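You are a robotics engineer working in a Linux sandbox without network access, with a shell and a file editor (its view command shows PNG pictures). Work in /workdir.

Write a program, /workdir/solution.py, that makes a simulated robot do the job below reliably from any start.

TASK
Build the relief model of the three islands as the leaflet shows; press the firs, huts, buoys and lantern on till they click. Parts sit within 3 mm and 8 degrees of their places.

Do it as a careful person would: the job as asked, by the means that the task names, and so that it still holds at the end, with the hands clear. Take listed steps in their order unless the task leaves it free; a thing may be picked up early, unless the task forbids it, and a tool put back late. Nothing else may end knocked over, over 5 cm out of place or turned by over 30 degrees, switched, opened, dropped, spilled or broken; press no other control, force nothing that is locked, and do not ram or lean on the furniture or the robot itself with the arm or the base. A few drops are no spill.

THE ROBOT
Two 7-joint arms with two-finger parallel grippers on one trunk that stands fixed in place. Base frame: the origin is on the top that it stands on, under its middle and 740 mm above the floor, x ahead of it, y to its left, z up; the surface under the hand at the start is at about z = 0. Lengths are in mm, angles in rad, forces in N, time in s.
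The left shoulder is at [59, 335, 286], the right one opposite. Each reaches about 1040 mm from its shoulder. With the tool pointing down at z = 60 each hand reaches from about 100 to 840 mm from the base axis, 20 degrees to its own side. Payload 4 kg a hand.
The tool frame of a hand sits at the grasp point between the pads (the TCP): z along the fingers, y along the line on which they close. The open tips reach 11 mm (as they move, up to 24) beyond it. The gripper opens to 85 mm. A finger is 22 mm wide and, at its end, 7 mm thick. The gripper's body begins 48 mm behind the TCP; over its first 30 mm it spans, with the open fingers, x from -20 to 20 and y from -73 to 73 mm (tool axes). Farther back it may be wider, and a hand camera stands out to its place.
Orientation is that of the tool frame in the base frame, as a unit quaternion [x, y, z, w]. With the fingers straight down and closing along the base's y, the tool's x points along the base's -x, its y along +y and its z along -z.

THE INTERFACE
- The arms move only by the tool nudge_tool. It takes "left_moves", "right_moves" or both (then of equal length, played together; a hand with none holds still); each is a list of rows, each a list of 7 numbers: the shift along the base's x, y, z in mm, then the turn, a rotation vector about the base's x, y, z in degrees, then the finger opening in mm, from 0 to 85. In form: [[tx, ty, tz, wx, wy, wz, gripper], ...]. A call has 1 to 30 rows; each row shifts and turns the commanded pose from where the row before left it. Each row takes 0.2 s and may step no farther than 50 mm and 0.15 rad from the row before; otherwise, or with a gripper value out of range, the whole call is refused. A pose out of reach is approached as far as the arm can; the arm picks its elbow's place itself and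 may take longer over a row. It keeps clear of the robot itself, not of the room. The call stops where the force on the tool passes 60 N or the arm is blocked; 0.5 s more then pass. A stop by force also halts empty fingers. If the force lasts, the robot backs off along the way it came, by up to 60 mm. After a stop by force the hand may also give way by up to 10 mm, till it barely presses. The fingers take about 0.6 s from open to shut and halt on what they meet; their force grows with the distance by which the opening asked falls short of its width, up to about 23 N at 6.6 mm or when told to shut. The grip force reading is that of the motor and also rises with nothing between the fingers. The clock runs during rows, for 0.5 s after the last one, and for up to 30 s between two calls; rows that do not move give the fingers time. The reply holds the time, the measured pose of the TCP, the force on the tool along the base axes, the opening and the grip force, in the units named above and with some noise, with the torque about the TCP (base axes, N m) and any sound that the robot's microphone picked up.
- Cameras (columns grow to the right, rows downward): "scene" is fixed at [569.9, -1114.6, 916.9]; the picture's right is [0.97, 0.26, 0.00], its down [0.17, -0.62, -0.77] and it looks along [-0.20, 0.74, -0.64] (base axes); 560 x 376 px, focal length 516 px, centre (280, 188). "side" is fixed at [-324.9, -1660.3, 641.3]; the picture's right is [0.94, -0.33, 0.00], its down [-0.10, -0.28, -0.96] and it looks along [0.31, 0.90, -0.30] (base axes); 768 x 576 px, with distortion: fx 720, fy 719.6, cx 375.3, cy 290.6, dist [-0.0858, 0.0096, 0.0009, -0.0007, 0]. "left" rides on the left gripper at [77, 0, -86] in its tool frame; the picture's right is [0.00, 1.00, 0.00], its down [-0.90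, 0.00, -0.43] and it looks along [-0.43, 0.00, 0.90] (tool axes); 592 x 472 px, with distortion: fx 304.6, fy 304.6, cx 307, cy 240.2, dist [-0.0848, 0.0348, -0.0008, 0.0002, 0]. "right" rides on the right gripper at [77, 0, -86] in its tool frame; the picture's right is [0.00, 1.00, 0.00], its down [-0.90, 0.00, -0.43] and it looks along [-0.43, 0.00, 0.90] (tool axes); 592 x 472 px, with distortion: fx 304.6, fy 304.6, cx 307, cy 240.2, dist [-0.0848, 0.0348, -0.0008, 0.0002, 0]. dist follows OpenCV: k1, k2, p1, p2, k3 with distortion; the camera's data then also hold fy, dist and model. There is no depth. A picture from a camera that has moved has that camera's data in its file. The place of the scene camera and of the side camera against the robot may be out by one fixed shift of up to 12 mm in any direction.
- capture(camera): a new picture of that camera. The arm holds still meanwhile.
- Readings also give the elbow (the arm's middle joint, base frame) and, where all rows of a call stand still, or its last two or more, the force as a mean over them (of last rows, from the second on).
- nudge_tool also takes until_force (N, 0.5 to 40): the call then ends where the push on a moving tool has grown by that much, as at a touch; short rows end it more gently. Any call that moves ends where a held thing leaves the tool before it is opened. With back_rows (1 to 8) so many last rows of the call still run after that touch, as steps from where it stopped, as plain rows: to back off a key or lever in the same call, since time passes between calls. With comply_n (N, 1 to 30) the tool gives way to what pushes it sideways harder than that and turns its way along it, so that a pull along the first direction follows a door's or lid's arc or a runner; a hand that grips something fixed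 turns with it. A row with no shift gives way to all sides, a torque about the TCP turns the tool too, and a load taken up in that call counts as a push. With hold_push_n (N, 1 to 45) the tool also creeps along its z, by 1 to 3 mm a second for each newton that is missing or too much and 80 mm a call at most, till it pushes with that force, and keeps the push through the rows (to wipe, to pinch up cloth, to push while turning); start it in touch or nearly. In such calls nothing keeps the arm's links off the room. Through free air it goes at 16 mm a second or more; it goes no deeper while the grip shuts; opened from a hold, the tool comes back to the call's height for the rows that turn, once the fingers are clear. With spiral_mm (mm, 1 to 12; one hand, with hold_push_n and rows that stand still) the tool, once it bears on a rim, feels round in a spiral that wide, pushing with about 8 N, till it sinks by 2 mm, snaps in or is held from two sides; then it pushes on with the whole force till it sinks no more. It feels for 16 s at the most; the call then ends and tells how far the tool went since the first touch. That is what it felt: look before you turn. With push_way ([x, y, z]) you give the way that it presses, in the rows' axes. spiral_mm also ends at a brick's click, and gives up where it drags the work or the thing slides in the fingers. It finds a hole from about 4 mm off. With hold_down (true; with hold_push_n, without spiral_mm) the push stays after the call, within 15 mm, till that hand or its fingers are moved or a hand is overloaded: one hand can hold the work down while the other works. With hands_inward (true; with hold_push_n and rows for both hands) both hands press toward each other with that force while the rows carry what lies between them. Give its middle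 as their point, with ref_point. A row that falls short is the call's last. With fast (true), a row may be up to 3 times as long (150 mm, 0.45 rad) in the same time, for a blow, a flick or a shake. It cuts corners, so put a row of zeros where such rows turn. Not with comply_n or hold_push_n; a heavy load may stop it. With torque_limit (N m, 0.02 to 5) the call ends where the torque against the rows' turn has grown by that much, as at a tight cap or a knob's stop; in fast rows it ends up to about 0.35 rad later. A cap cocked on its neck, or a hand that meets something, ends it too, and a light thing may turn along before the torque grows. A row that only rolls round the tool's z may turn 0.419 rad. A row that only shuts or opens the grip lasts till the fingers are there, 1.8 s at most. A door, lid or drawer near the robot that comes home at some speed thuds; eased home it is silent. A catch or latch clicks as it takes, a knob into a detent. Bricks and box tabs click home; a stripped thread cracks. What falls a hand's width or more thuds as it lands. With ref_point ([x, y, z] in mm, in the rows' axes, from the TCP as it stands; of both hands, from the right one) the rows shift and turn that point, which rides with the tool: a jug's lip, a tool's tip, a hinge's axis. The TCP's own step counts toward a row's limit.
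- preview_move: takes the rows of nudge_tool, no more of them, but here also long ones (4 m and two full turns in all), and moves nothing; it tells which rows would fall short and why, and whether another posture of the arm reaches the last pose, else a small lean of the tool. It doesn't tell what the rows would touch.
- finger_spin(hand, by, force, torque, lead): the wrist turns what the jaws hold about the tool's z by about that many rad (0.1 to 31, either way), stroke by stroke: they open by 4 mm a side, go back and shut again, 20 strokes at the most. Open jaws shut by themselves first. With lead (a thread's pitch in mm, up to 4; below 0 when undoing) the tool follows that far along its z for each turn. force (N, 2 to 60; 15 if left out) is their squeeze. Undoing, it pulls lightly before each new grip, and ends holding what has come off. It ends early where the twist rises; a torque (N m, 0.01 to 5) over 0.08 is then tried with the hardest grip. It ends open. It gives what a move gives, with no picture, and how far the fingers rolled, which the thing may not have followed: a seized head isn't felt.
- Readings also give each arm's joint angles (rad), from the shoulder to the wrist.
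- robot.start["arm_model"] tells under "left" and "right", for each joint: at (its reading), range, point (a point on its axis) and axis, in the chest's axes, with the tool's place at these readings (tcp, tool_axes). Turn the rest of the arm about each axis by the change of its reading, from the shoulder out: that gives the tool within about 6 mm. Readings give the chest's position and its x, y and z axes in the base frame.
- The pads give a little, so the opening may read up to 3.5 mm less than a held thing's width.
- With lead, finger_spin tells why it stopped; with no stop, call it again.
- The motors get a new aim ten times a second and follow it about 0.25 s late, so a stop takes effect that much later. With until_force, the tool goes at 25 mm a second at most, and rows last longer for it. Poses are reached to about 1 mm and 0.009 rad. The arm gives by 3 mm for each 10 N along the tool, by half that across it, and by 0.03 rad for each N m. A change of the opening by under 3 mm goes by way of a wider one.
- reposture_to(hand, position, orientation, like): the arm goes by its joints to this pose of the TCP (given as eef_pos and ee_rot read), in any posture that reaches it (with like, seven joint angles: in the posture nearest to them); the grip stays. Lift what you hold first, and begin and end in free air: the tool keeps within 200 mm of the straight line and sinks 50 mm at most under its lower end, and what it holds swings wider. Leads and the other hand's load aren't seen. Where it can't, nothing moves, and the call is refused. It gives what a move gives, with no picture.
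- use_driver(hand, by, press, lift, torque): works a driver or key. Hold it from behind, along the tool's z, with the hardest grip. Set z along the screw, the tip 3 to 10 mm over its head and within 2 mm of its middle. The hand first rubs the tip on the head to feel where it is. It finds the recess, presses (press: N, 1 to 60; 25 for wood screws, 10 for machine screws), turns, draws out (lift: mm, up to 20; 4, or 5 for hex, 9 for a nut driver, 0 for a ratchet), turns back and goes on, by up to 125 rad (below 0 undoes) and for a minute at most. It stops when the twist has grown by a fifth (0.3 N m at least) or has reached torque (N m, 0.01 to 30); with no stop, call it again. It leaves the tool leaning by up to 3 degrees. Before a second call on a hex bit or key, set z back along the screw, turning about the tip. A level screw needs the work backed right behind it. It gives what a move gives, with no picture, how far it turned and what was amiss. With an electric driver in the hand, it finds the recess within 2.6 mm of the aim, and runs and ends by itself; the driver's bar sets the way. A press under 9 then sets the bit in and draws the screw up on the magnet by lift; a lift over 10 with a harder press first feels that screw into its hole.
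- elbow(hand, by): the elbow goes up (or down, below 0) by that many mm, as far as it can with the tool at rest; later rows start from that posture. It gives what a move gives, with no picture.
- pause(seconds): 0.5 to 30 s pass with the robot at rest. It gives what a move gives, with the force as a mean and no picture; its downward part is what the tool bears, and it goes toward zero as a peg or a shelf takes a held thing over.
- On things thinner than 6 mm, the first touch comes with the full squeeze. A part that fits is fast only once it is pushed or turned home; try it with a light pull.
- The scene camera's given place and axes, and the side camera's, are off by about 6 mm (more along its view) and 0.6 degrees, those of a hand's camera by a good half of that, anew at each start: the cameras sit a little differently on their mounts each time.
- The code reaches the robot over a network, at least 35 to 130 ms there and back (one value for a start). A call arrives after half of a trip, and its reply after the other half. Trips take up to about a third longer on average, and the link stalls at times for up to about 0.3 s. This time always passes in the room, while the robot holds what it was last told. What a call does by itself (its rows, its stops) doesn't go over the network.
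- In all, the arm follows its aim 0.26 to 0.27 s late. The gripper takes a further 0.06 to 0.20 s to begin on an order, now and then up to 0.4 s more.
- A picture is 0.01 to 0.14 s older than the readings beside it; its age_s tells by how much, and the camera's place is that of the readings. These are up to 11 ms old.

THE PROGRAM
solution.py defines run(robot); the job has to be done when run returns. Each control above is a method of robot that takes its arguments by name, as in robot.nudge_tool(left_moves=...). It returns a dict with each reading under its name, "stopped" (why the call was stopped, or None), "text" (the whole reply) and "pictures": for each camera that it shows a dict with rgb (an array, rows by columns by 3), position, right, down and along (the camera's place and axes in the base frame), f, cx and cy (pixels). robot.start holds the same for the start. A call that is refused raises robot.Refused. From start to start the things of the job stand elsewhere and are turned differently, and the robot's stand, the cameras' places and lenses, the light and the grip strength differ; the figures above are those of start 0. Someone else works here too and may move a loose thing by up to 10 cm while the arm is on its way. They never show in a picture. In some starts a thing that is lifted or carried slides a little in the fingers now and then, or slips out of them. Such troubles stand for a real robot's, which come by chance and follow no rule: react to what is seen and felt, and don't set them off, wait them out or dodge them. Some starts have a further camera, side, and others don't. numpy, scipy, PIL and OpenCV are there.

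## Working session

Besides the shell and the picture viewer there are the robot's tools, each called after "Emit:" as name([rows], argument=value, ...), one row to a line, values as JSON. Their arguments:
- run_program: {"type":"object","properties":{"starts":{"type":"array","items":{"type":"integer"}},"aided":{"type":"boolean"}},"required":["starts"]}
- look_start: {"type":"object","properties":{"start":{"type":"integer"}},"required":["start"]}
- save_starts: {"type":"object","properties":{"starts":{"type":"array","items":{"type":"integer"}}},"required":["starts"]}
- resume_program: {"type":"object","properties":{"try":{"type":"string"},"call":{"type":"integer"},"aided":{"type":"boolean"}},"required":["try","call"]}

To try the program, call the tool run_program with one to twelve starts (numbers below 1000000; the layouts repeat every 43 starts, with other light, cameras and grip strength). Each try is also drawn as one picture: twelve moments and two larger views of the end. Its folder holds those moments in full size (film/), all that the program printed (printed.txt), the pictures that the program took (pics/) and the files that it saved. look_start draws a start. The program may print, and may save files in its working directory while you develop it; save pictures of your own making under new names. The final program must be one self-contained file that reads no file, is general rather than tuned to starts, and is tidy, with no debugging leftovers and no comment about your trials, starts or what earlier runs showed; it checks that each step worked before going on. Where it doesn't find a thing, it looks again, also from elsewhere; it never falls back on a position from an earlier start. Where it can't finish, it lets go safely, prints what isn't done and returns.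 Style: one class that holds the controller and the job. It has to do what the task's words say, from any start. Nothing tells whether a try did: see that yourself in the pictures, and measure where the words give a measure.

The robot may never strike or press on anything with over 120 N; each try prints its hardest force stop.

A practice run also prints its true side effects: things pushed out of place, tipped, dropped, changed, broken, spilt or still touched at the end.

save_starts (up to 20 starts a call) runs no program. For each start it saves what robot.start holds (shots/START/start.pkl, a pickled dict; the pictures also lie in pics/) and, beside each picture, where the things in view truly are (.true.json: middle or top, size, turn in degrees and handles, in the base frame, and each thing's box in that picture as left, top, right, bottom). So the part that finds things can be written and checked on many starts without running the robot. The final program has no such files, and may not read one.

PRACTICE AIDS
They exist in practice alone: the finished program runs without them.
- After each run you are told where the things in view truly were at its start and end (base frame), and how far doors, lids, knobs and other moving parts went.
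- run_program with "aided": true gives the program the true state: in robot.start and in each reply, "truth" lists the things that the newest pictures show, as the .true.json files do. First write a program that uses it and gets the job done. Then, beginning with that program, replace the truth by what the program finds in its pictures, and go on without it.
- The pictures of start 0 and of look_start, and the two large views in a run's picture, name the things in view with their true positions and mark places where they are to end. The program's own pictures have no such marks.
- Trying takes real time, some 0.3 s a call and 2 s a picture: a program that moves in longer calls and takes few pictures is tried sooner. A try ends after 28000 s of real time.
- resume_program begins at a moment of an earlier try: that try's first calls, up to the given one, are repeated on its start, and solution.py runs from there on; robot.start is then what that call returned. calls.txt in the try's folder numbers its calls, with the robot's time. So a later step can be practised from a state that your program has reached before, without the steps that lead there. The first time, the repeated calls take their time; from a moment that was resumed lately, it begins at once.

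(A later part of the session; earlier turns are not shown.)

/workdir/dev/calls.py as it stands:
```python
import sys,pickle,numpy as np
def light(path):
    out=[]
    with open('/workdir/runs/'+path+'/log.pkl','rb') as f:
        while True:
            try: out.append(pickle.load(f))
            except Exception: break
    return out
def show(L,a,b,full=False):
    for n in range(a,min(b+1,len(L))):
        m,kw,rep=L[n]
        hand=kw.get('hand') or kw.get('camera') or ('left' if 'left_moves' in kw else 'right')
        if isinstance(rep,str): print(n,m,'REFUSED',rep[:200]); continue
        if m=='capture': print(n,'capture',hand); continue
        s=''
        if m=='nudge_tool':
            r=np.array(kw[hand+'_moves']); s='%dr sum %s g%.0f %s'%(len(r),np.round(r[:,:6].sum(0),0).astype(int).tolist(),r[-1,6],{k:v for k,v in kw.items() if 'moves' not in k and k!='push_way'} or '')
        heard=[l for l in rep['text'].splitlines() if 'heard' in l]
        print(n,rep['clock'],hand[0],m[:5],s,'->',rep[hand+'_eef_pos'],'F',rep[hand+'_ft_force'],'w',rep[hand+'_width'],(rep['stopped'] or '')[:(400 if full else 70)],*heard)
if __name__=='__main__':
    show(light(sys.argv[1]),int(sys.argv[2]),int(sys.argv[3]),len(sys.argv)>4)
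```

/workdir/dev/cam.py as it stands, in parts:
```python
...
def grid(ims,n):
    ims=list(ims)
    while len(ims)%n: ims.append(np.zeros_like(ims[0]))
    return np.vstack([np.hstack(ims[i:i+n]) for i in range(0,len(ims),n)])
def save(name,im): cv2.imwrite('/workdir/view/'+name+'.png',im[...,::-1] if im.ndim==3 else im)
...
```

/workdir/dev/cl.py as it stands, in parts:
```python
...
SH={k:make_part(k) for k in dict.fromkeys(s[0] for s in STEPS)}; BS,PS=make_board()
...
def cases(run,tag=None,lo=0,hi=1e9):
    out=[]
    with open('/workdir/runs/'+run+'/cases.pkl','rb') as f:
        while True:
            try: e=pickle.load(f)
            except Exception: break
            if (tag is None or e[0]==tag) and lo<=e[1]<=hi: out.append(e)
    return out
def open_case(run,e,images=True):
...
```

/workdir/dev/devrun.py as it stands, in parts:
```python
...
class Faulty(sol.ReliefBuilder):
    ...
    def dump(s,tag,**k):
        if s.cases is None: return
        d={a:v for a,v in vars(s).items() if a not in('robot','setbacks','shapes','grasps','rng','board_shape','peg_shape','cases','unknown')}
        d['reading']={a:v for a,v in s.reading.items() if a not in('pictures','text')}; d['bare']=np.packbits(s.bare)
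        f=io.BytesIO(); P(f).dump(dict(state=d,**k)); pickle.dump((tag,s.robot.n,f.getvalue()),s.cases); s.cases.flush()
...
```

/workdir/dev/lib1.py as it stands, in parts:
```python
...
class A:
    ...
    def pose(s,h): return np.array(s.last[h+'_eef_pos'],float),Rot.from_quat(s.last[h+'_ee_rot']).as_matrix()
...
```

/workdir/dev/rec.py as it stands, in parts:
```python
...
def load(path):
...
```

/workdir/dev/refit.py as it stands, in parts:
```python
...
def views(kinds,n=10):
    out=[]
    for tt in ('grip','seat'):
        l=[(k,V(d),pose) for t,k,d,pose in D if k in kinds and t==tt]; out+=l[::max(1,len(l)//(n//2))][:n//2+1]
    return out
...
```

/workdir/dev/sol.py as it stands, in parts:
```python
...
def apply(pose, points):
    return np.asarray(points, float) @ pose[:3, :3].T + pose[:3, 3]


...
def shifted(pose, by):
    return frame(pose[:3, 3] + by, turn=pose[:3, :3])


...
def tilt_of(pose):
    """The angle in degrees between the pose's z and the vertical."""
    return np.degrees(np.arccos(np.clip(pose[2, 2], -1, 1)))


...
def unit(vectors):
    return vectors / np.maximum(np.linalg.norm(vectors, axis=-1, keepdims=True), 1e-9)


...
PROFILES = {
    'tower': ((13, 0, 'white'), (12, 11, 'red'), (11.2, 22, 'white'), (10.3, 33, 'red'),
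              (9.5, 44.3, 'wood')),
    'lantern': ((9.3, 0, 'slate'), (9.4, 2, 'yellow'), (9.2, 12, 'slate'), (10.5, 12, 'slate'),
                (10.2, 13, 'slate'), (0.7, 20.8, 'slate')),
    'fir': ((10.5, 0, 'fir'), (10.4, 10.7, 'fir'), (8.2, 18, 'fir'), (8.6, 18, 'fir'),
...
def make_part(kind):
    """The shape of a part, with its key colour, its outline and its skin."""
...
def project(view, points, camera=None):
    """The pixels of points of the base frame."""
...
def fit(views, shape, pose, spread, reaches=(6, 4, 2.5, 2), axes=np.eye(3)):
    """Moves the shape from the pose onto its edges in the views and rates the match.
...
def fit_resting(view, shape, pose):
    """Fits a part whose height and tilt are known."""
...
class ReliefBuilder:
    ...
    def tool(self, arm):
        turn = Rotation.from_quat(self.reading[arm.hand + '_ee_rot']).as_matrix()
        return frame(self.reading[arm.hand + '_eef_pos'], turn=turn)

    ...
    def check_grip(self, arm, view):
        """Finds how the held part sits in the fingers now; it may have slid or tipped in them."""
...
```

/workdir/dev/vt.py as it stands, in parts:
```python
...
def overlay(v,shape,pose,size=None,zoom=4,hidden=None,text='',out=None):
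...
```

```bash
cd /workdir; sed -n '/STEP lantern/,/STEP fir/p' runs/019_start14/trace.txt | cut -c1-150 | sed 's/np.False_/F/g; s/np.True_/T/g'; echo ------;  sed -n '/STEP lantern/,/STEP hut/p' runs/019_start15/trace.txt | cut -c1-150| sed 's/np.False_/F/g; s/np.True_/T/g'
```

```text
    STEP lantern 635.60 268
    confirm 0.74 1.00 [ 1.4 -0.1 -0. ] 0.84
    plan left True 6.57 [-9.4  0.  27. ] 45.00 45.00 [ 99.9 266.4  10.4] 0.95
    pick [0.7 0.2 0. ] -1.20
    grip 0.40 [-1.1  0.1  1.1] 0.77 [-3.1 -0.3  3.3] 4.35 0.00
    SLID
    board 0.81 0.14 [-1.1  0.5] -0.11
    feel [-0.4  0.3  3.3] [ 2.3 -3.4 -1.3] (F, F, False) [ 0.2 -0.2 -0.3]
    low 8.98 [-0.5  0.6] [ 0.  -0.3  1.6] 
    feel [-0.1  0.4  4. ] [ 2.1 -1.9 -0.7] (F, F, False) [ 0.1 -0.2 -0.2]
    low 8.98 [-0.1  0.6] [0.6 0.7 1.9] 
    grip 0.84 [ 0.2  0.  -0.2] 0.81 [ 0.7 -0.2 -1. ] 0.54 0.00
    board 0.79 0.13 [-0.1 -0.2] 0.10
    feel [-0.3  0.5  3.5] [ 1.  -2.1 -0.4] (F, F, False) [ 0.1 -0.1 -0.2]
    low 8.89 [-0.1 -0. ] [0.6 0.8 1.5] 
    feel [-0.3  0.4  3.9] [ 0.8  0.6 -0.4] (F, F, False) [ 0.1 -0.1 -0.2]
    low 8.99 [-0.5  0.6] [0.4 0.4 1.8] 
    grip 0.86 [ 0.  0. -0.] 0.78 [ 0.8 -0.3 -1.1] 0.99 0.00
    board 0.82 0.13 [0.2 0.2] -0.01
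    feel [ 0.2 -0.4  3.7] [-1.4  0.2  0.5] (F, F, False) [-0.3  0.3 -0.2]
    low 8.79 [0.4 0.3] [0.6 1.2 0.9] 
    feel [-0.3  0.7  3.8] [ 0.9 -0.3 -1.2] (F, F, False) [ 0.1 -0.2 -0.1]
    low 8.79 [0.5 0.2] [0.  0.8 1.7] 
    grip 0.83 [ 0. -0. -0.] 0.78 [ 1.1 -0.3 -1.5] 1.07 0.00
    board 0.80 0.14 [ 0.1 -0.4] -0.07
    feel [-0.2  0.5  3.6] [-3.8 -3.  -1.5] (F, F, False) [ 0.1 -0.1 -0.2]
    low 8.80 [0.3 0.3] [ 0.2 -1.5  1.5] 
    feel [-0.6 -0.2  4.2] [ 0.9 -0.2 -1.2] (F, F, False) [ 0.2  0.1 -0.1]
    low 8.80 [0.2 1.4] [0.5 0.  1.6] 
Setback: the lantern did not go on its pegs. 778.9 334
    put down 1.47 [ 1.65e+02 -2.00e+01  1.00e-01] 0.00 48.76
    confirm 0.96 1.00 [ 1.2  2.7 -0. ] 0.40
    plan right True 2.63 [ 0.   0.  26.3] 0.00 0.00 [166.2 -17.3  10.4] 0.95
    pick [ 0.2 -0.1  0.3] -0.50
    grip 0.73 [-0.8  0.   0. ] 0.75 [ 0.2  0.  -0.9] 1.55 0.00
    board 0.91 0.29 [ 0.7 -0.1] -0.12
    feel [-0.9 -2.4  2.2] [-1.7 -1.5 -3. ] (F, F, False) [ 0.1  0.3 -1.8]
    low 0.32 [-0.  -1.2] [ 0.1 -0.5  0.2] heard: snap
    board 0.93 0.28 [-0.  0.] 0.04
    seen 0.90 1.00 [ 0.2 -0.2  1.7]
    STEP fir 852.70 363
------
    STEP lantern 729.20 273
    confirm 0.90 1.00 [ 1.4  2.2 -0. ] 0.81
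    plan right True 5.15 [-6.   0.  28.6] 30.00 30.00 [  20.2 -423.5   10.4] 0.95
    pick [-0.1  0.6  1.1] -0.20
Setback: the lantern left the fingers. 755.9 281
    confirm 0.96 1.00 [-0.4  0.2 -0. ] 0.86
    plan right True 2.93 [-3.7  0.  28.3] 15.00 15.00 [  44.  -541.3   10.4] 0.95
    pick [0.3 0.2 0.7] -0.60
    grip 0.42 [-0.  0.  0.] 0.64 [-4.2  0.1  5. ] 0.57 0.00
    SLID
    board 0.92 0.25 [-0.2 -0.1] -0.03
    feel [-0.4  0.6  5.6] [-3.1 -2.5 -2.5] (F, F, False) [ 0.6 -0.1 -0.2]
    low 5.42 [ 0.1 -0.3] [-0.1 -0.6  1.5] 
    feel [-0.2 -0.1  6.7] [ 2.1 -0.8 -1.9] (F, F, False) [ 0.1  0.5 -0.7]
    low 4.72 [0.4 0.1] [-0.4  0.4  1.3] 
    feel [0.1 1.3 5.2] [-2.4  0.4 -1.9] (F, F, False) [ 0.1 -0.4 -0.2]
    low 4.72 [ 1.  -0.1] [0.4 0.  1.8] 
    feel [ 0.6 -0.3  4.2] [-2.3  3.1  0.4] (F, F, False) [-0.5  0.  -0.5]
    low 4.42 [ 0.7 -0. ] [ 0.6 -0.2  1.3] 
    feel [-0.9  0.5  5.2] [-4.  -1.6 -1.1] (F, F, False) [ 0.  -0.1 -0.3]
    low 4.42 [ 0.6 -0.1] [-0.8  0.6  1.6] 
    feel [-0.7  0.2  5.2] [ 2.8  3.  -0.4] (F, F, False) [ 0.1 -0.1 -0.3]
    low 4.32 [0.8 1.1] [0.2 0.5 0.8] 
    feel [0.8 1.  5.4] [-1.4  2.4 -2.5] (F, F, False) [-0.1 -0.6 -0.2]
    low 4.32 [0.4 0.1] [ 0.3 -0.1  1.6] 
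    feel [0.  0.6 5.3] [-2.3  2.   2.1] (F, F, False) [-0.1 -0.1 -0.3]
    low 4.62 [0.1 0.4] [-0.4  0.1  1.8] 
    feel [-0.9  1.   5.6] [-1.2 -1.9  2. ] (F, F, False) [ 0.5 -0.8 -0.5]
    low 4.42 [0.3 1.2] [ 1.1 -0.7  0.3] 
    feel [1.1 0.5 5.3] [ 3.1  5.4 -3.9] (F, F, False) [-0.7 -0.9 -0.2]
    low 4.52 [-0.2  0.2] [-0.4  0.5  2.2] 
    feel [-0.5 -0.8  5.3] [ 2.1 -1.5 -0.7] (F, F, False) [ 1.1  1.5 -0.5]
    low 4.42 [0.4 1.2] [-0.5  0.7  2.3] 
    feel [-0.1  0.9  5.8] [-4.6  0.7  1.2] (F, F, False) [ 0.2 -0.6 -0.5]
    low 3.82 [-0.5  0.5] [ 0.5  1.1 -0.2] 
    board 0.90 0.24 [-0.  -0.2] 0.00
    seen 0.00 1.00 [ 0.1 -0.  -0.1]
Setback: the lantern is not on its pegs. 850.0 337
    board 0.92 0.26 [0.  0.2] 0.01
    examine [ 259.5 -504.6   18. ] 0.87 1.00 [ 261.6 -507.1   30.5] 141.28
    confirm 0.54 1.00 [-5.1 -0.7  0. ] 1.00
    plan right False 16.75 [  0.3 -15.4 -12.8] 0.00 141.28 [ 256.6 -507.8   30.5] 1.00
    pick [-0.3  0.8 -0.7] -1.20
    put down 13.80 [ 420.  -573.5   10.9] 90.00 51.38
    examine [ 421.7 -583.3   18. ] 0.64 1.00 [ 422.2 -585.9    9.4] 92.23
    confirm 0.75 1.00 [-0.2 -0.2 -0. ] 1.00
    plan right False 4.11 [  3.7 -18.4  17.2] 15.00 77.23 [ 422.  -586.1    9.4] 1.00
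    pick [0.8 0.5 0.1] -0.15
    put down 1.91 [ 420.1 -590.5    3.2] 20.00 57.17
    board 0.94 0.35 [ 1.  -0.3] 0.02
    confirm 0.97 1.00 [-0.3 -0.9 -0. ] 0.40
    plan right True 3.85 [ 0.   0.  26.3] 0.00 0.00 [ 419.8 -591.4   10.4] 0.95
    pick [-0.1 -0.   0.7] -0.70
    grip 0.74 [ 0.1  0.1 -0. ] 0.81 [ 1.4  0.2 -0.9] 3.06 0.00
    board 0.92 0.31 [-0.7 -0.1] -0.04
    feel [-0.4 -1.7  0.4] [-0.5  1.   1. ] (F, F, False) [-0.1  0.1 -2.1]
    low 0.31 [-0.4 -0.5] [-0.3 -0.4  0.2] heard: snap
    board 0.92 0.36 [0.1 0.1] 0.08
    seen 0.90 1.00 [-0.  -0.2  0.7]
    STEP fir 1070.60 403
    confirm 0.92 1.00 [-0.5 -0.7 -0. ] 0.84
    plan right True 6.49 [-6.   0.  28.6] 30.00 30.00 [  88.3 -430.3   18.7] 0.95
    pick [ 0.3 -0.6  1.1] -0.20
    grip 0.70 [-1.5  0.2  0.9] 0.76 [-0.9 -0.  -0.2] 1.24 -0.40
    board 0.76 0.19 [ 0.5 -0.5] -0.20
    grip 0.67 [ 0.  0. -0.] 0.79 [ 0.8 -0.4 -0.6] 4.09 0.00
    SLID
    board 0.66 0.35 [-0.  -0.2] 0.09
    feel [1.4 2.1 0.7] [-0.3  0.6  1. ] (F, F, False) [-0.4  0.1 -1.4]
    low -0.14 [0.  0.8] [-0.7  1.8  1. ] heard: snap
    board 0.70 0.26 [ 0.2 -0.1] -0.11
    seen 0.88 1.00 [-0.   0.3  0.1]
    STEP fir 1130.20 425
    confirm 0.94 1.00 [ 0.2 -0.3 -0. ] 0.71
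    plan right True 1.54 [ 0.   0.  26.3] 0.00 0.00 [ 547.8 -710.9   18.7] 0.95
Setback: the fingers met something beside the fir. 1138.5 430
    confirm 0.89 1.00 [ 0.1  0.2 -0. ] 0.74
    plan right True 3.38 [ 0.   0.  26.3] 0.00 0.00 [ 547.9 -710.8   18.7] 0.95
    pick [0.8 0.  0.7] -0.60
    grip 0.82 [-0.5  0.   0. ] 0.84 [-0.3  0.3 -0.2] 0.73 0.00
    board 0.88 0.33 [0.1 0.2] 0.07
    feel [2.4 0.3 1. ] [-1.8  2.3 -2. ] (F, F, False) [ 0.  0. -2.]
    low 0.30 [0.2 0.3] [-0.1 -1.5 -1. ] heard: snap
    board 0.91 0.36 [0.1 0.2] 0.09
    seen 0.89 1.00 [0.  0.1 1. ]
    STEP fir 1183.90 452
    confirm 0.91 1.00 [ 0.   1.8 -0. ] 0.80
    plan right True 1.20 [ 0.   0.  26.3] 0.00 0.00 [ 417.7 -805.4   18.7] 0.95
    pick [0.1 0.9 0.8] -0.50
    grip 0.77 [-0.3  0.3  0. ] 0.81 [ 0.   0.2 -0.3] 0.70 0.00
    board 0.91 0.27 [0.6 0.2] 0.01
    feel [ 0.   0.1 -0.1] [-2.2  3.1  1. ] (F, F, False) [-0.4  0.8 -1.7]
    low -0.21 [0.1 0.6] [0.6 0.6 0.7] heard: snap
    board 0.92 0.32 [-0.  -0.4] -0.08
    seen 0.85 1.00 [0.1 0.1 1. ]
    STEP hut 1221.90 468
```

```bash
cd /workdir/dev; cat > t1.py <<'E'
from cl import *
ims=[]
for run,lo,hi in (('019_start15',282,336),('019_start14',270,334)):
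  for e in cases(run,'grip',lo,hi)[:2]:
    b,d=open_case(run,e); arm=[a for a in b.arms if a.hand==d.hand][0]; v=d.views[0]
    ims.append(overlay(v,arm.load.shape,v.tool@arm.load.pose,size=60,out=400,text=str(e[1])))
    b.check_grip(arm,v)
    ims.append(overlay(v,arm.load.shape,v.tool@arm.load.pose,size=60,out=400,text=str(e[1])))
save(grid(ims,3),'a')
E
python3 t1.py; grep -n "def grid" -A8 cam.py; grep -n "def save" -A4 cam.py;  python3 calls.py 019_start15 284 304; python3 calls.py 019_start15 427 431 f; python3 calls.py 019_start9 61 65 f
```

```text
35:def grid(ims,n):
36-    ims=list(ims)
37-    while len(ims)%n: ims.append(np.zeros_like(ims[0]))
38-    return np.vstack([np.hstack(ims[i:i+n]) for i in range(0,len(ims),n)])
39-def save(name,im): cv2.imwrite('/workdir/view/'+name+'.png',im[...,::-1] if im.ndim==3 else im)
40-def samp(img,uv,inter=cv2.INTER_CUBIC):
41-    uv=np.asarray(uv,np.float32); sh=uv.shape[:-1]; m=uv.reshape(sh[0],-1,2)
42-    return cv2.remap(img,m[...,0],m[...,1],inter).reshape(*sh,-1)
43-def vert(c,xy,w,z0,z1,res):
39:def save(name,im): cv2.imwrite('/workdir/view/'+name+'.png',im[...,::-1] if im.ndim==3 else im)
40-def samp(img,uv,inter=cv2.INTER_CUBIC):
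41-    uv=np.asarray(uv,np.float32); sh=uv.shape[:-1]; m=uv.reshape(sh[0],-1,2)
42-    return cv2.remap(img,m[...,0],m[...,1],inter).reshape(*sh,-1)
43-def vert(c,xy,w,z0,z1,res):
284 764.1 r nudge 2r sum [0, 0, 0, 0, 0, 0] g85  -> [16.6, -516.4, 112.0] F [0.1, -0.2, 0.3] w 85.2 
285 766.6 r repos  -> [10.1, -506.1, 227.3] F [0.2, -0.2, 0.3] w 85.2 
286 capture right
287 768.9 r nudge 2r sum [0, 0, 0, 0, 0, 0] g37  -> [10.1, -506.2, 227.1] F [0.1, -0.5, 0.7] w 37.3 
288 771.1 r repos  -> [47.2, -544.0, 103.5] F [0.7, 0.3, 0.3] w 37.3 
289 capture right
290 773.0 r repos  -> [47.0, -544.1, 52.7] F [-0.7, 0.4, 0.2] w 37.3 
291 775.8 r nudge 11r sum [0, 0, -25, 0, 0, 0] g37 {'until_force': 4} -> [47.2, -543.3, 29.1] F [-0.3, 0.2, -0.2] w 37.3 
292 777.2 r nudge 2r sum [0, 0, 0, 0, 0, 0] g0  -> [47.1, -543.5, 29.0] F [0.0, 0.1, 0.0] w 20.4 
293 779.7 r nudge 9r sum [0, 0, 12, 0, 0, 0] g0 {'until_force': 10} -> [47.4, -544.6, 40.2] F [0.6, -0.8, -0.3] w 20.4 
294 789.7 r nudge 30r sum [187, -2, 115, -3, -2, 110] g0  -> [234.0, -544.3, 154.7] F [0.9, -0.2, -0.1] w 20.4 
295 791.1 r nudge 4r sum [13, 7, 0, -1, 0, 8] g0  -> [245.6, -538.2, 154.4] F [0.0, -0.6, 0.0] w 20.4 
296 capture right
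297 794.1 r repos  -> [247.3, -533.7, 145.3] F [0.3, -0.5, 1.0] w 20.4 
298 796.7 r nudge 9r sum [0, 0, -12, 0, 0, 0] g0 {'until_force': 3} -> [246.3, -534.4, 133.5] F [-0.5, 0.0, 0.2] w 20.4 stopped in row 9 (right hand): the force on the tool changed by as muc
299 798.2 r nudge 4r sum [0, 0, -2, 0, 0, 0] g0  -> [246.9, -534.5, 133.3] F [-0.6, 0.4, 5.7] w 20.4 
300 799.2 r nudge 2r sum [0, 0, 2, 0, 0, 0] g0  -> [247.0, -534.5, 133.5] F [0.9, 1.1, 0.6] w 20.4 
301 800.8 r nudge 9r sum [0, 0, -10, 0, 0, 0] g0 {'until_force': np.int64(8)} -> [247.3, -534.2, 133.2] F [-0.1, -0.6, 1.5] w 20.4 stopped in row 5 (right hand): the force on the tool changed by as muc
302 802.2 r nudge 4r sum [0, 0, -2, 0, 0, 0] g0  -> [247.4, -533.7, 132.5] F [-1.5, 1.2, 6.2] w 20.4 
303 803.3 r nudge 2r sum [0, 0, 2, 0, 0, 0] g0  -> [247.6, -533.6, 132.6] F [0.1, 0.5, 0.6] w 20.4 
304 804.7 r nudge 9r sum [0, 0, -9, 0, 0, 0] g0 {'until_force': np.int64(8)} -> [247.6, -533.8, 132.5] F [-0.4, 0.4, 1.3] w 20.4 stopped in row 4 (right hand): the force on the tool changed by as muc
427 capture right
428 1135.0 r repos  -> [547.7, -711.3, 67.4] F [-1.0, -0.5, -0.4] w 36.3 
429 1136.7 r nudge 15r sum [0, 0, -41, 0, 0, 0] g36 {'until_force': 4} -> [547.7, -710.9, 62.6] F [-0.5, -1.2, -0.6] w 36.3 stopped in row 5 (right hand): the force on the tool changed by as much as was asked; the commanded pose now lies on the row's line, as far along as the tool got
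430 1138.5 r nudge 6r sum [0, 0, 41, 0, 0, 0] g36  -> [547.5, -711.4, 104.0] F [-0.8, -0.9, -0.4] w 36.3 
431 1140.9 r nudge 9r sum [0, 0, 10, 0, 0, 0] g36 {'until_force': 10} -> [548.4, -710.7, 113.4] F [0.2, 1.0, 0.0] w 36.3 
61 capture left
62 204.9 l repos  -> [480.9, 137.0, 37.0] F [0.2, -0.3, -0.7] w 67.1 
63 207.2 l nudge 9r sum [0, 0, -15, 0, 0, 0] g68 {'until_force': 4} -> [481.4, 137.5, 27.6] F [-0.3, 0.0, 1.3] w 67.7 stopped in row 9 (left hand): the force on the tool changed by as much as was asked; the commanded pose now lies on the row's line, as far along as the tool got
64 208.2 l nudge 2r sum [0, 0, 15, 0, 0, 0] g68  -> [481.3, 137.8, 42.6] F [0.3, 0.4, -0.1] w 67.1 
65 212.6 l nudge 19r sum [0, 0, 60, 0, 0, 0] g68 {'until_force': 10} -> [481.5, 137.2, 102.6] F [0.0, -0.6, 0.3] w 67.1 Traceback (most recent call last):
  File "/workdir/dev/t1.py", line 9, in <module>
    save(grid(ims,3),'a')
    ~~~~^^^^^^^^^^^^^^^^^
  File "/workdir/dev/cam.py", line 39, in save
    def save(name,im): cv2.imwrite('/workdir/view/'+name+'.png',im[...,::-1] if im.ndim==3 else im)
                                   ~~~~~~~~~~~~~~~~^~~~~
numpy._core._exceptions._UFuncNoLoopError: ufunc 'add' did not contain a loop with signature matching types (dtype('<U14'), dtype('uint8')) -> None
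```

View /workdir/view/a.png

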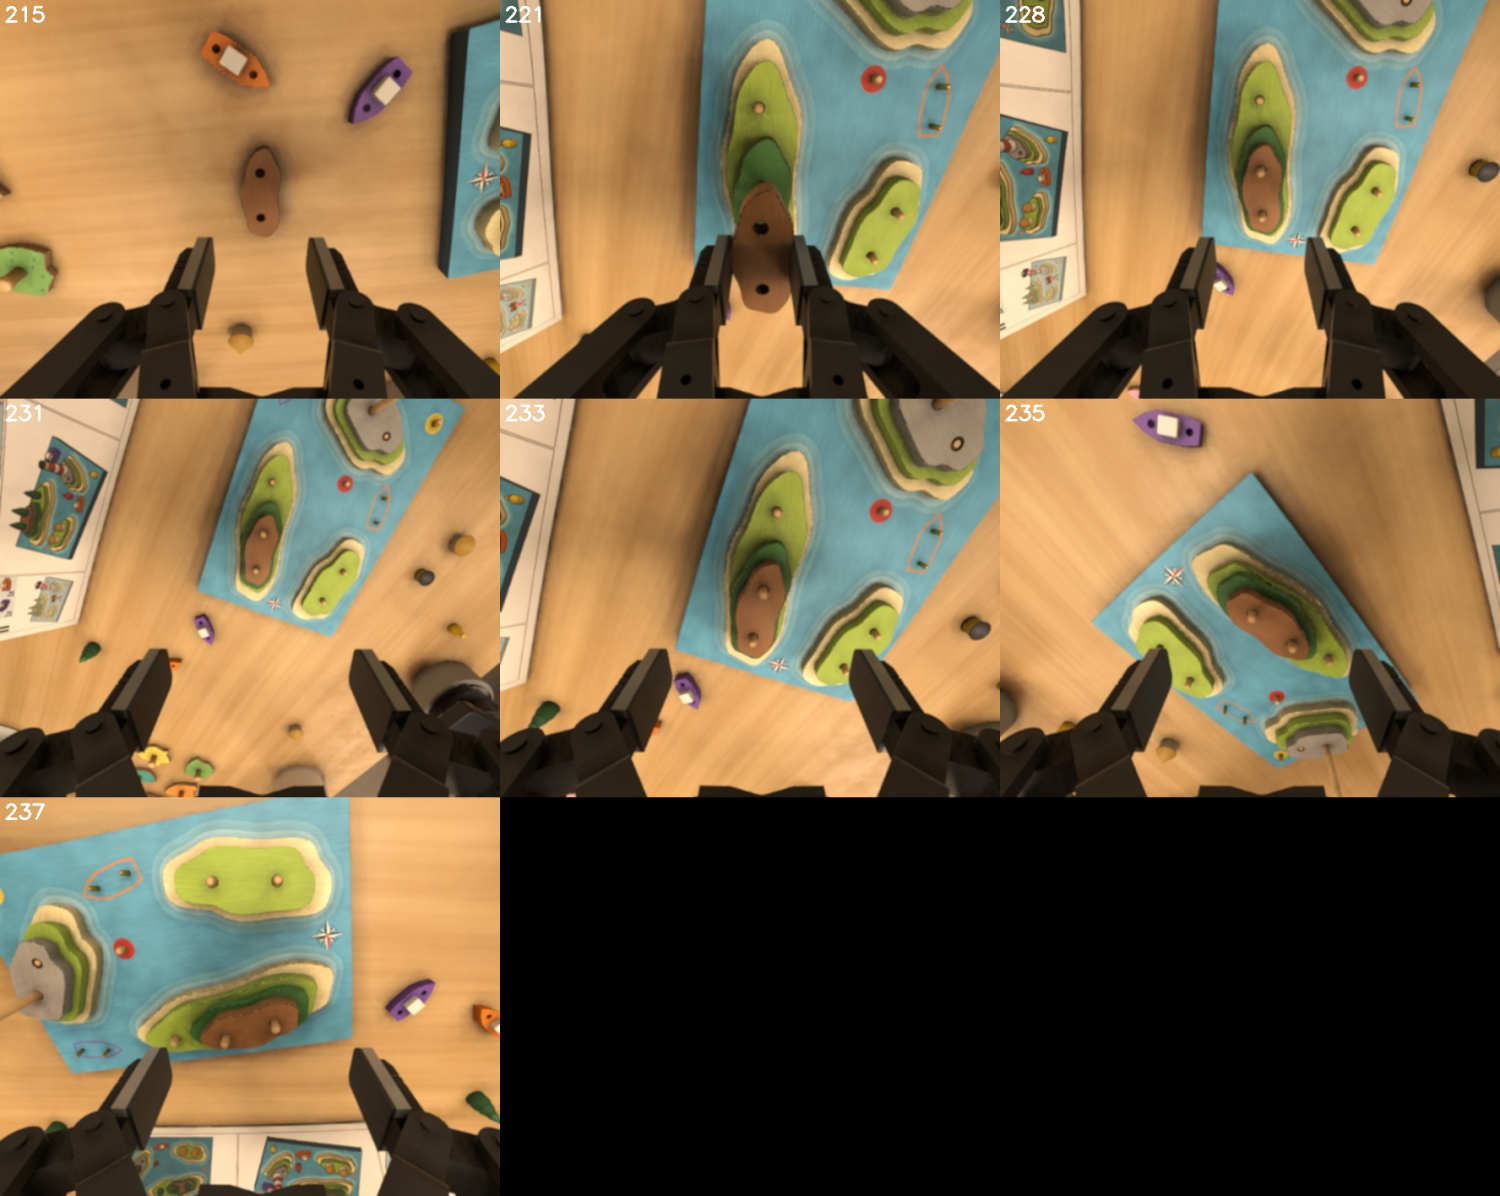

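```bash
cd /workdir/dev; sed -i "s/save(grid(ims,3),'a')/save('a',grid(ims,3))/" t1.py; python3 t1.py
```

```text
(no output)
```

View /workdir/view/a.png

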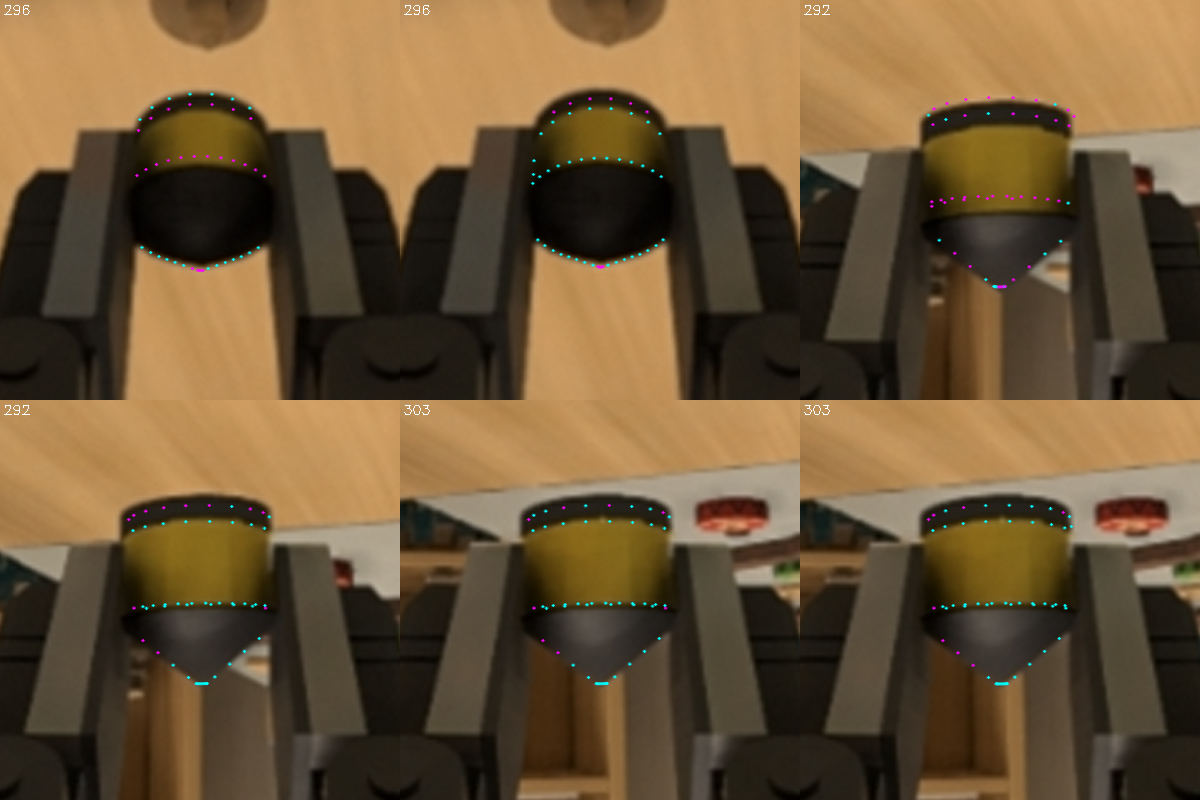

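```bash
cd /workdir/dev; cat > t1.py <<'E'
from cl import *
import glob
ims=[];keep=[]
for run in sorted(x.split('/')[-1] for x in glob.glob('/workdir/runs/019*')):
  for e in cases(run,'confirm'):
    b,d=open_case(run,e,False)
    if d.part.shape.turned and not d.part.astray:
        b,d=open_case(run,e); v=d.views[0]; m=fit_resting(v,d.part.shape,d.part.pose)
        ray=unit(m.middle-v.pose[:3,3]); el=np.degrees(np.arccos(-ray[2]))
        v.image=v.image.astype(np.float16); v.__dict__.pop('hues',0)
        if m.score>.5: keep.append((d.part.kind,run,e[1],el,m.score,m.pose,v))
pickle.dump(keep,open('turned.pkl','wb'))
for k in PROFILES: print(k,sorted((round(x[3]),round(x[4],2)) for x in keep if x[0]==k))
E
python3 t1.py | sed 's/np.float64//g'
```

```text
tower [(25, (0.84)), (25, (0.85)), (25, (0.85)), (25, (0.89)), (25, (0.9)), (25, (0.91)), (25, (0.91)), (26, (0.79)), (44, (0.94))]
lantern [(14, (0.92)), (23, (0.95)), (23, (0.96)), (23, (0.96)), (24, (0.94)), (24, (0.97)), (24, (0.97)), (33, (0.96)), (42, (0.9)), (43, (0.9)), (51, (0.74))]
fir [(24, (0.88)), (24, (0.89)), (24, (0.9)), (24, (0.9)), (24, (0.91)), (24, (0.91)), (24, (0.92)), (24, (0.93)), (24, (0.93)), (24, (0.94)), (25, (0.89)), (25, (0.89)), (25, (0.91)), (25, (0.91)), (25, (0.91)), (25, (0.92)), (25, (0.92)), (25, (0.93)), (25, (0.94)), (25, (0.94)), (34, (0.93)), (35, (0.94)), (35, (0.96)), (43, (0.94)), (44, (0.92)), (44, (0.93))]
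hut [(23, (0.9)), (24, (0.72)), (24, (0.75)), (24, (0.78)), (24, (0.79)), (24, (0.79)), (24, (0.8)), (24, (0.8)), (24, (0.84)), (25, (0.7)), (25, (0.77)), (25, (0.83)), (34, (0.86)), (43, (0.71)), (43, (0.8)), (44, (0.75))]
yellow buoy [(15, (0.93)), (23, (0.9)), (24, (0.91)), (24, (0.92)), (24, (0.94)), (25, (0.9)), (33, (0.86)), (33, (0.92))]
red buoy [(14, (0.86)), (23, (0.87)), (23, (0.89)), (24, (0.82)), (24, (0.84)), (24, (0.84)), (24, (0.85)), (24, (0.85)), (24, (0.85)), (24, (0.85)), (24, (0.85)), (24, (0.86)), (24, (0.86)), (24, (0.86)), (24, (0.87)), (24, (0.87)), (24, (0.87)), (24, (0.88)), (24, (0.88)), (24, (0.89)), (24, (0.89)), (24, (0.89)), (24, (0.92)), (34, (0.94)), (43, (0.95))]
```

```bash
cd /workdir/dev; cat > t2.py <<'E'
from cl import *
K=pickle.load(open('turned.pkl','rb')); ims=[]
for k in PROFILES:
    X=sorted([x for x in K if x[0]==k],key=lambda x:x[3])
    for x in (X[1],X[-1]):
        v=x[6]; v.image=v.image.astype(np.float32)
        ims.append(overlay(v,SH[k],x[5],out=350,text='%s %.0f %.2f'%(k,x[3],x[4])))
save('a',grid(ims,4))
E
python3 t2.py
```

```text
(no output)
```

View /workdir/view/a.png

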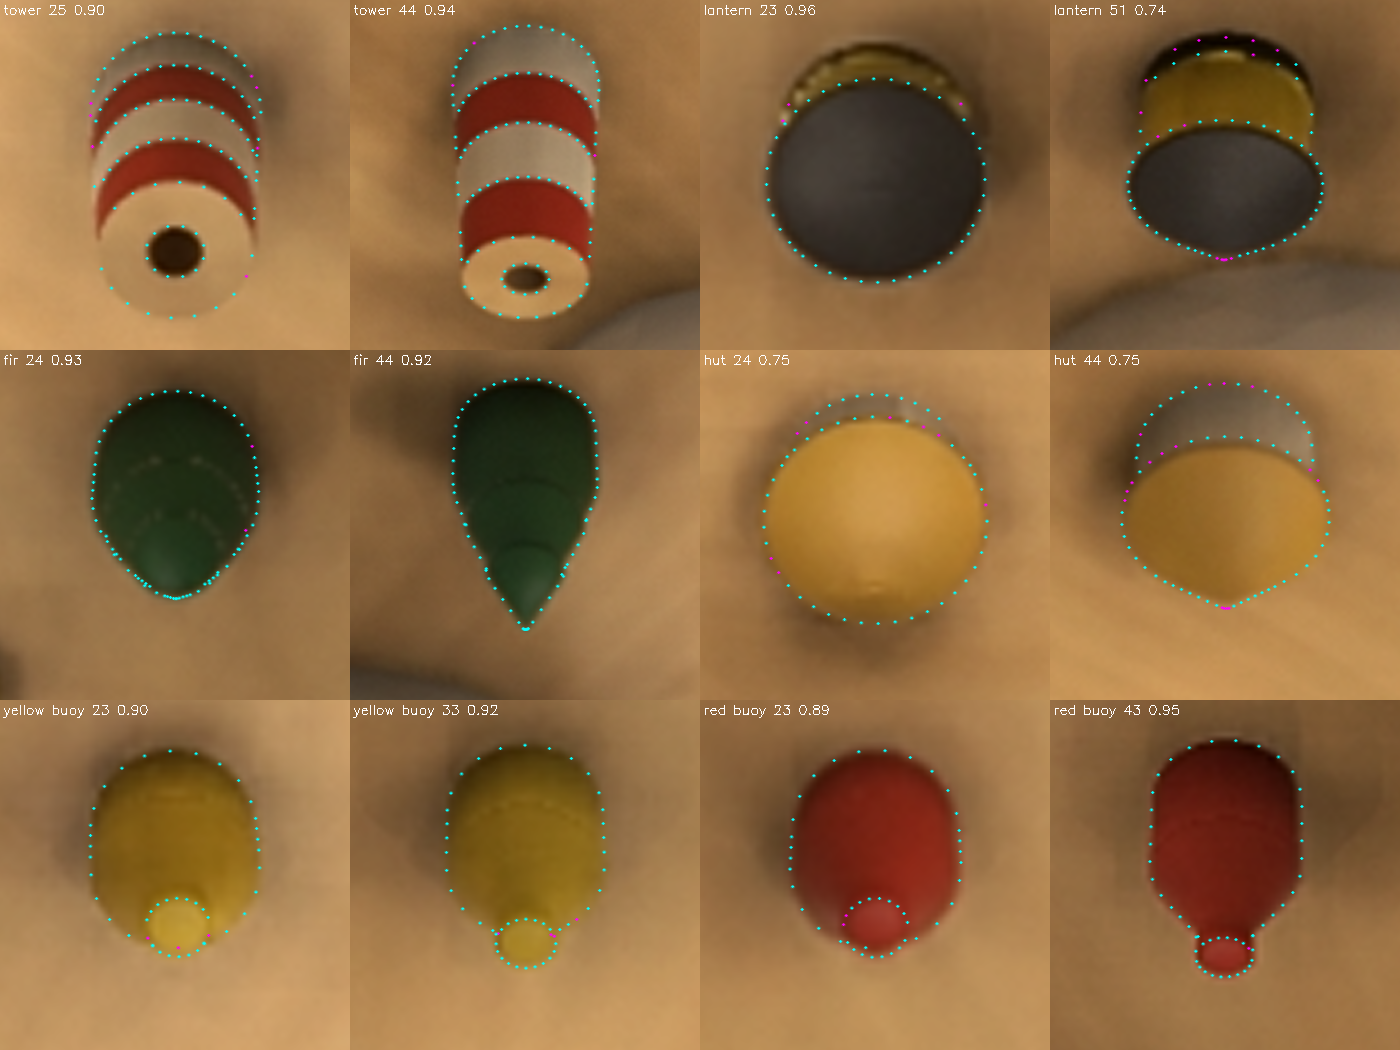

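```bash
cd /workdir/dev; cat > t1.py <<'E'
from cl import *
import glob
K=pickle.load(open('turned.pkl','rb')); K=[x for x in K if len(x)==7]
for run in sorted(x.split('/')[-1] for x in glob.glob('/workdir/runs/019*')):
  last=None
  for e in cases(run,'grip'):
    b,d=open_case(run,e,False); arm=[a for a in b.arms if a.hand==d.hand][0]
    if arm.load.shape.turned and tilt_of(d.views[0].tool@arm.load.pose)<1.5 and (last is None or e[1]-last>14):
        b,d=open_case(run,e); v=d.views[0]; pose=v.tool@arm.load.pose
        ray=unit(pose[:3,3]-v.pose[:3,3]); el=np.degrees(np.arccos(-ray[2]))
        v.image=v.image.astype(np.float16)
        K.append((arm.load.kind,run,e[1],el,0,pose,v,'hand'))
    last=e[1]
pickle.dump(K,open('turned.pkl','wb'))
E
python3 t1.py; cat > t2.py <<'E'
from cl import *
K=pickle.load(open('turned.pkl','rb')); ims=[]
for k in ('lantern','hut'):
    X=sorted([x for x in K if x[0]==k and len(x)==8],key=lambda x:x[3])
    for x in X[:5]+X[-5:]:
        v=x[6]; v.image=v.image.astype(np.float32)
        ims.append(overlay(v,SH[k],x[5],out=300,text='%s %s %.0f'%(x[1][9:],x[2],x[3])))
save('a',grid(ims,5))
E
python3 t2.py
```

```text
(no output)
```

View /workdir/view/a.png

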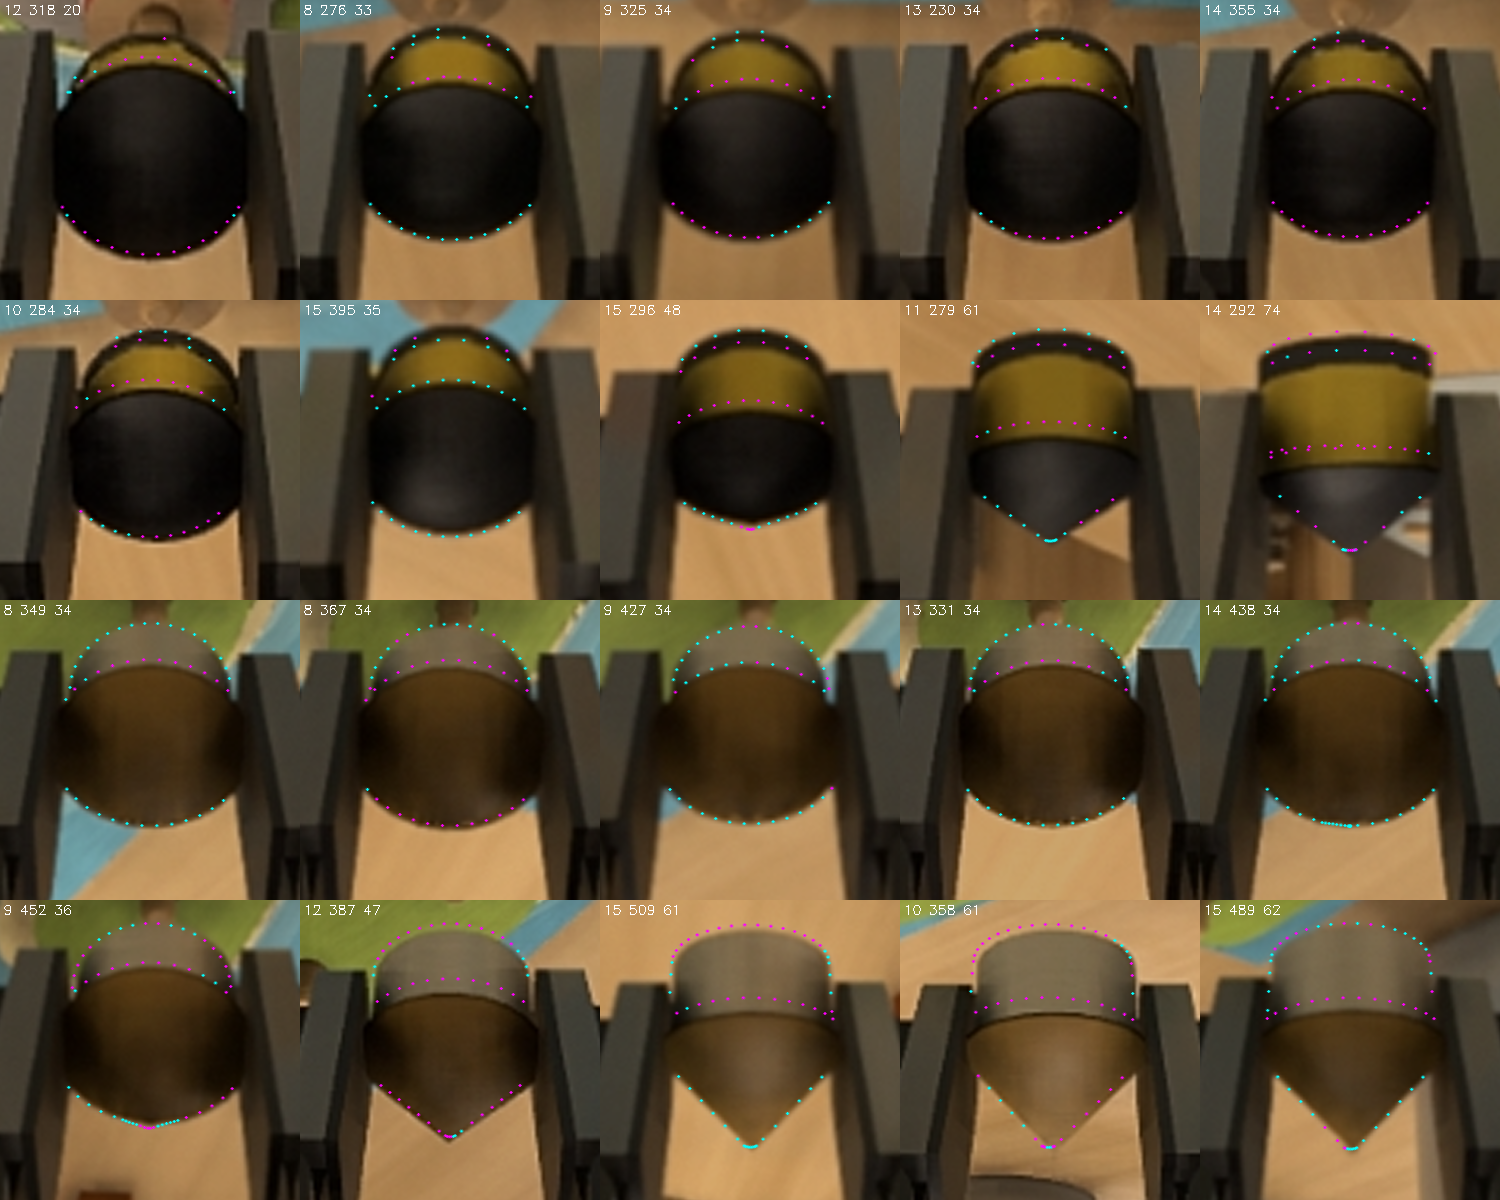

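```bash
cd /workdir/dev; cat > prof.py <<'E'
from cl import *
from scipy.optimize import least_squares
K=pickle.load(open('turned.pkl','rb'))
for x in K: x[6].image=x[6].image.astype(np.float32)
MOD={
'lantern':(lambda p:((p[0],0,'slate'),(p[0],p[1],'yellow'),(p[2],p[3],'slate'),(p[4],p[3],'slate'),(p[4]-.1,p[5],'slate'),(.5,p[6],'slate')),[9.4,2.7,9.3,14,10.5,14.5,21]),
'hut':(lambda p:((p[0],0,'white'),(p[0],p[1],'thatch'),(p[2],p[1],'thatch'),(p[2]-.1,p[3],'thatch'),(.5,p[4],'thatch')),[11.5,14,13.2,14.5,27]),
'fir':(lambda p:((p[0],0,'fir'),(p[1],p[2],'fir'),(p[3],18,'fir'),(p[3]+.4,18,'fir'),(p[4],27,'fir'),(p[4]+.4,27,'fir'),(.4,p[5],'fir')),[10.5,10.4,10.7,8.2,5,37.4]),
'red buoy':(lambda p:((p[0],0,'red'),(p[1],p[2],'red'),(p[3],p[4],'red'),(p[3],p[5],'red')),[8.3,8.1,11,2.9,20,24]),
'yellow buoy':(lambda p:((p[0],0,'yellow'),(p[1],p[2],'yellow'),(p[3],p[4],'yellow'),(p[3],p[5],'yellow')),[8.3,8.1,11,2.9,20,24]),
'tower':(lambda p:((p[0],0,'white'),(p[1],p[5],'red'),(p[2],p[6],'white'),(p[3],p[7],'red'),(p[4],p[8],'wood')),[13,12,11.2,10.3,9.5,11,22,33,44.3]),
}
for k in sys.argv[1:] or MOD:
    f,p=MOD[k]; p=np.array(p,float); p0=p.copy(); X=[x for x in K if x[0]==k]
    poses=[x[5] for x in X]
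    for it in range(4):
        sol.PROFILES[k]=f(p); sh=make_part(k); prof=np.array([r[:2] for r in f(p)],float)
        data=[];sc=[]
        for i,x in enumerate(X):
            m=fit([x[6]],sh,x[5],(1.5,1.5,.4 if len(x)==8 else .2,.01,.01,.01),(5,3,2,2)); sc.append(m.score)
            if m.score<.6: continue
            e=m.edges; rz=np.c_[np.hypot(*e.points[:,:2].T),e.points[:,2]]
            a,b=prof[:-1],prof[1:]; t=np.clip(((rz[:,None]-a)*(b-a)).sum(2)/((b-a)**2).sum(1),0,1)
            dist=np.linalg.norm(rz[:,None]-(a+t[...,None]*(b-a)),axis=2); s=dist.argmin(1); t=t[np.arange(len(s)),s]; ok=dist.min(1)<.4
            data.append((x,m.pose,e,s,t,ok,rz))
        def res(z):
            q=np.array([r[:2] for r in f(z[:len(p)])],float)-prof; out=[(z[:len(p)]-p0)/1.5]
            for j,(x,pose,e,s,t,ok,rz) in enumerate(data):
                dd=(q[s]*(1-t[:,None])+q[s+1]*t[:,None])*ok[:,None]
                pts=e.points+np.c_[unit(e.points[:,:2])*dd[:,:1],dd[:,1]]
                off=z[len(p)+3*j:][:3]; P=shifted(pose,off)
                r=((project(e.view,apply(P,pts))-e.found)*e.normals).sum(1)*e.weights**.5/.7/2
                out+=[r/(1+(r/.8)**2)**.25,(P-x[5])[:3,3]/(1.5,1.5,.4)]
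            return np.concatenate(out)
        z=least_squares(res,np.r_[p,np.zeros(3*len(data))],max_nfev=8).x; p=z[:len(p)]
        print(k,len(data),len(X),np.round(np.mean(sc),3),np.round(np.min(sc),2),p)
E
time python3 prof.py
```

```text
lantern 17 21 0.737 0.38 [ 9.15  3.08  9.94 13.73 10.42 13.87 20.94]
lantern 21 21 0.817 0.63 [ 9.2   3.17 10.37 13.48 10.36 13.71 20.95]
lantern 21 21 0.866 0.64 [ 9.3   3.18  9.68 13.37 10.46 13.49 20.94]
lantern 21 21 0.851 0.63 [ 9.28  3.18 10.26 13.37 10.38 13.55 20.96]
hut 32 32 0.785 0.6 [11.54 13.52 13.21 13.57 26.76]
hut 32 32 0.841 0.71 [11.58 13.32 13.21 13.35 26.74]
hut 32 32 0.846 0.72 [11.59 13.3  13.22 13.31 26.75]
hut 32 32 0.844 0.72 [11.6  13.29 13.22 13.3  26.75]
fir 52 52 0.833 0.62 [10.49 10.48 10.84  8.17  5.14 37.46]
fir 52 52 0.846 0.63 [10.48 10.46 11.14  8.17  5.19 37.52]
fir 52 52 0.843 0.61 [10.48 10.46 11.23  8.17  5.19 37.53]
fir 52 52 0.844 0.61 [10.48 10.45 11.28  8.18  5.19 37.55]
red buoy 33 34 0.826 0.55 [ 8.1   7.9  12.04  2.73 21.03 24.57]
red buoy 33 34 0.854 0.58 [ 8.08  7.9  12.12  2.69 21.29 24.66]
red buoy 33 34 0.853 0.6 [ 8.07  7.9  12.15  2.68 21.11 24.67]
red buoy 33 34 0.855 0.59 [ 8.08  7.9  12.17  2.68 21.12 24.67]
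yellow buoy 16 16 0.865 0.79 [ 8.2   8.05 11.67  2.84 20.69 24.45]
yellow buoy 16 16 0.88 0.82 [ 8.2   8.05 11.64  2.82 20.79 24.47]
yellow buoy 16 16 0.88 0.81 [ 8.19  8.06 11.61  2.81 20.87 24.47]
yellow buoy 16 16 0.88 0.81 [ 8.2   8.05 11.58  2.81 20.95 24.49]
tower 18 18 0.824 0.68 [13.22 12.06 11.38 10.3   9.6  10.83 22.05 33.19 44.38]
tower 18 18 0.839 0.72 [13.2  12.01 11.37 10.3   9.59 10.85 22.11 33.27 44.44]
tower 18 18 0.838 0.72 [13.19 12.01 11.37 10.3   9.58 10.88 22.15 33.3  44.48]
tower 18 18 0.842 0.72 [13.17 12.01 11.36 10.29  9.6  10.92 22.18 33.32 44.5 ]
real	1m57.891s
user	2m16.862s
sys	0m1.013s
```

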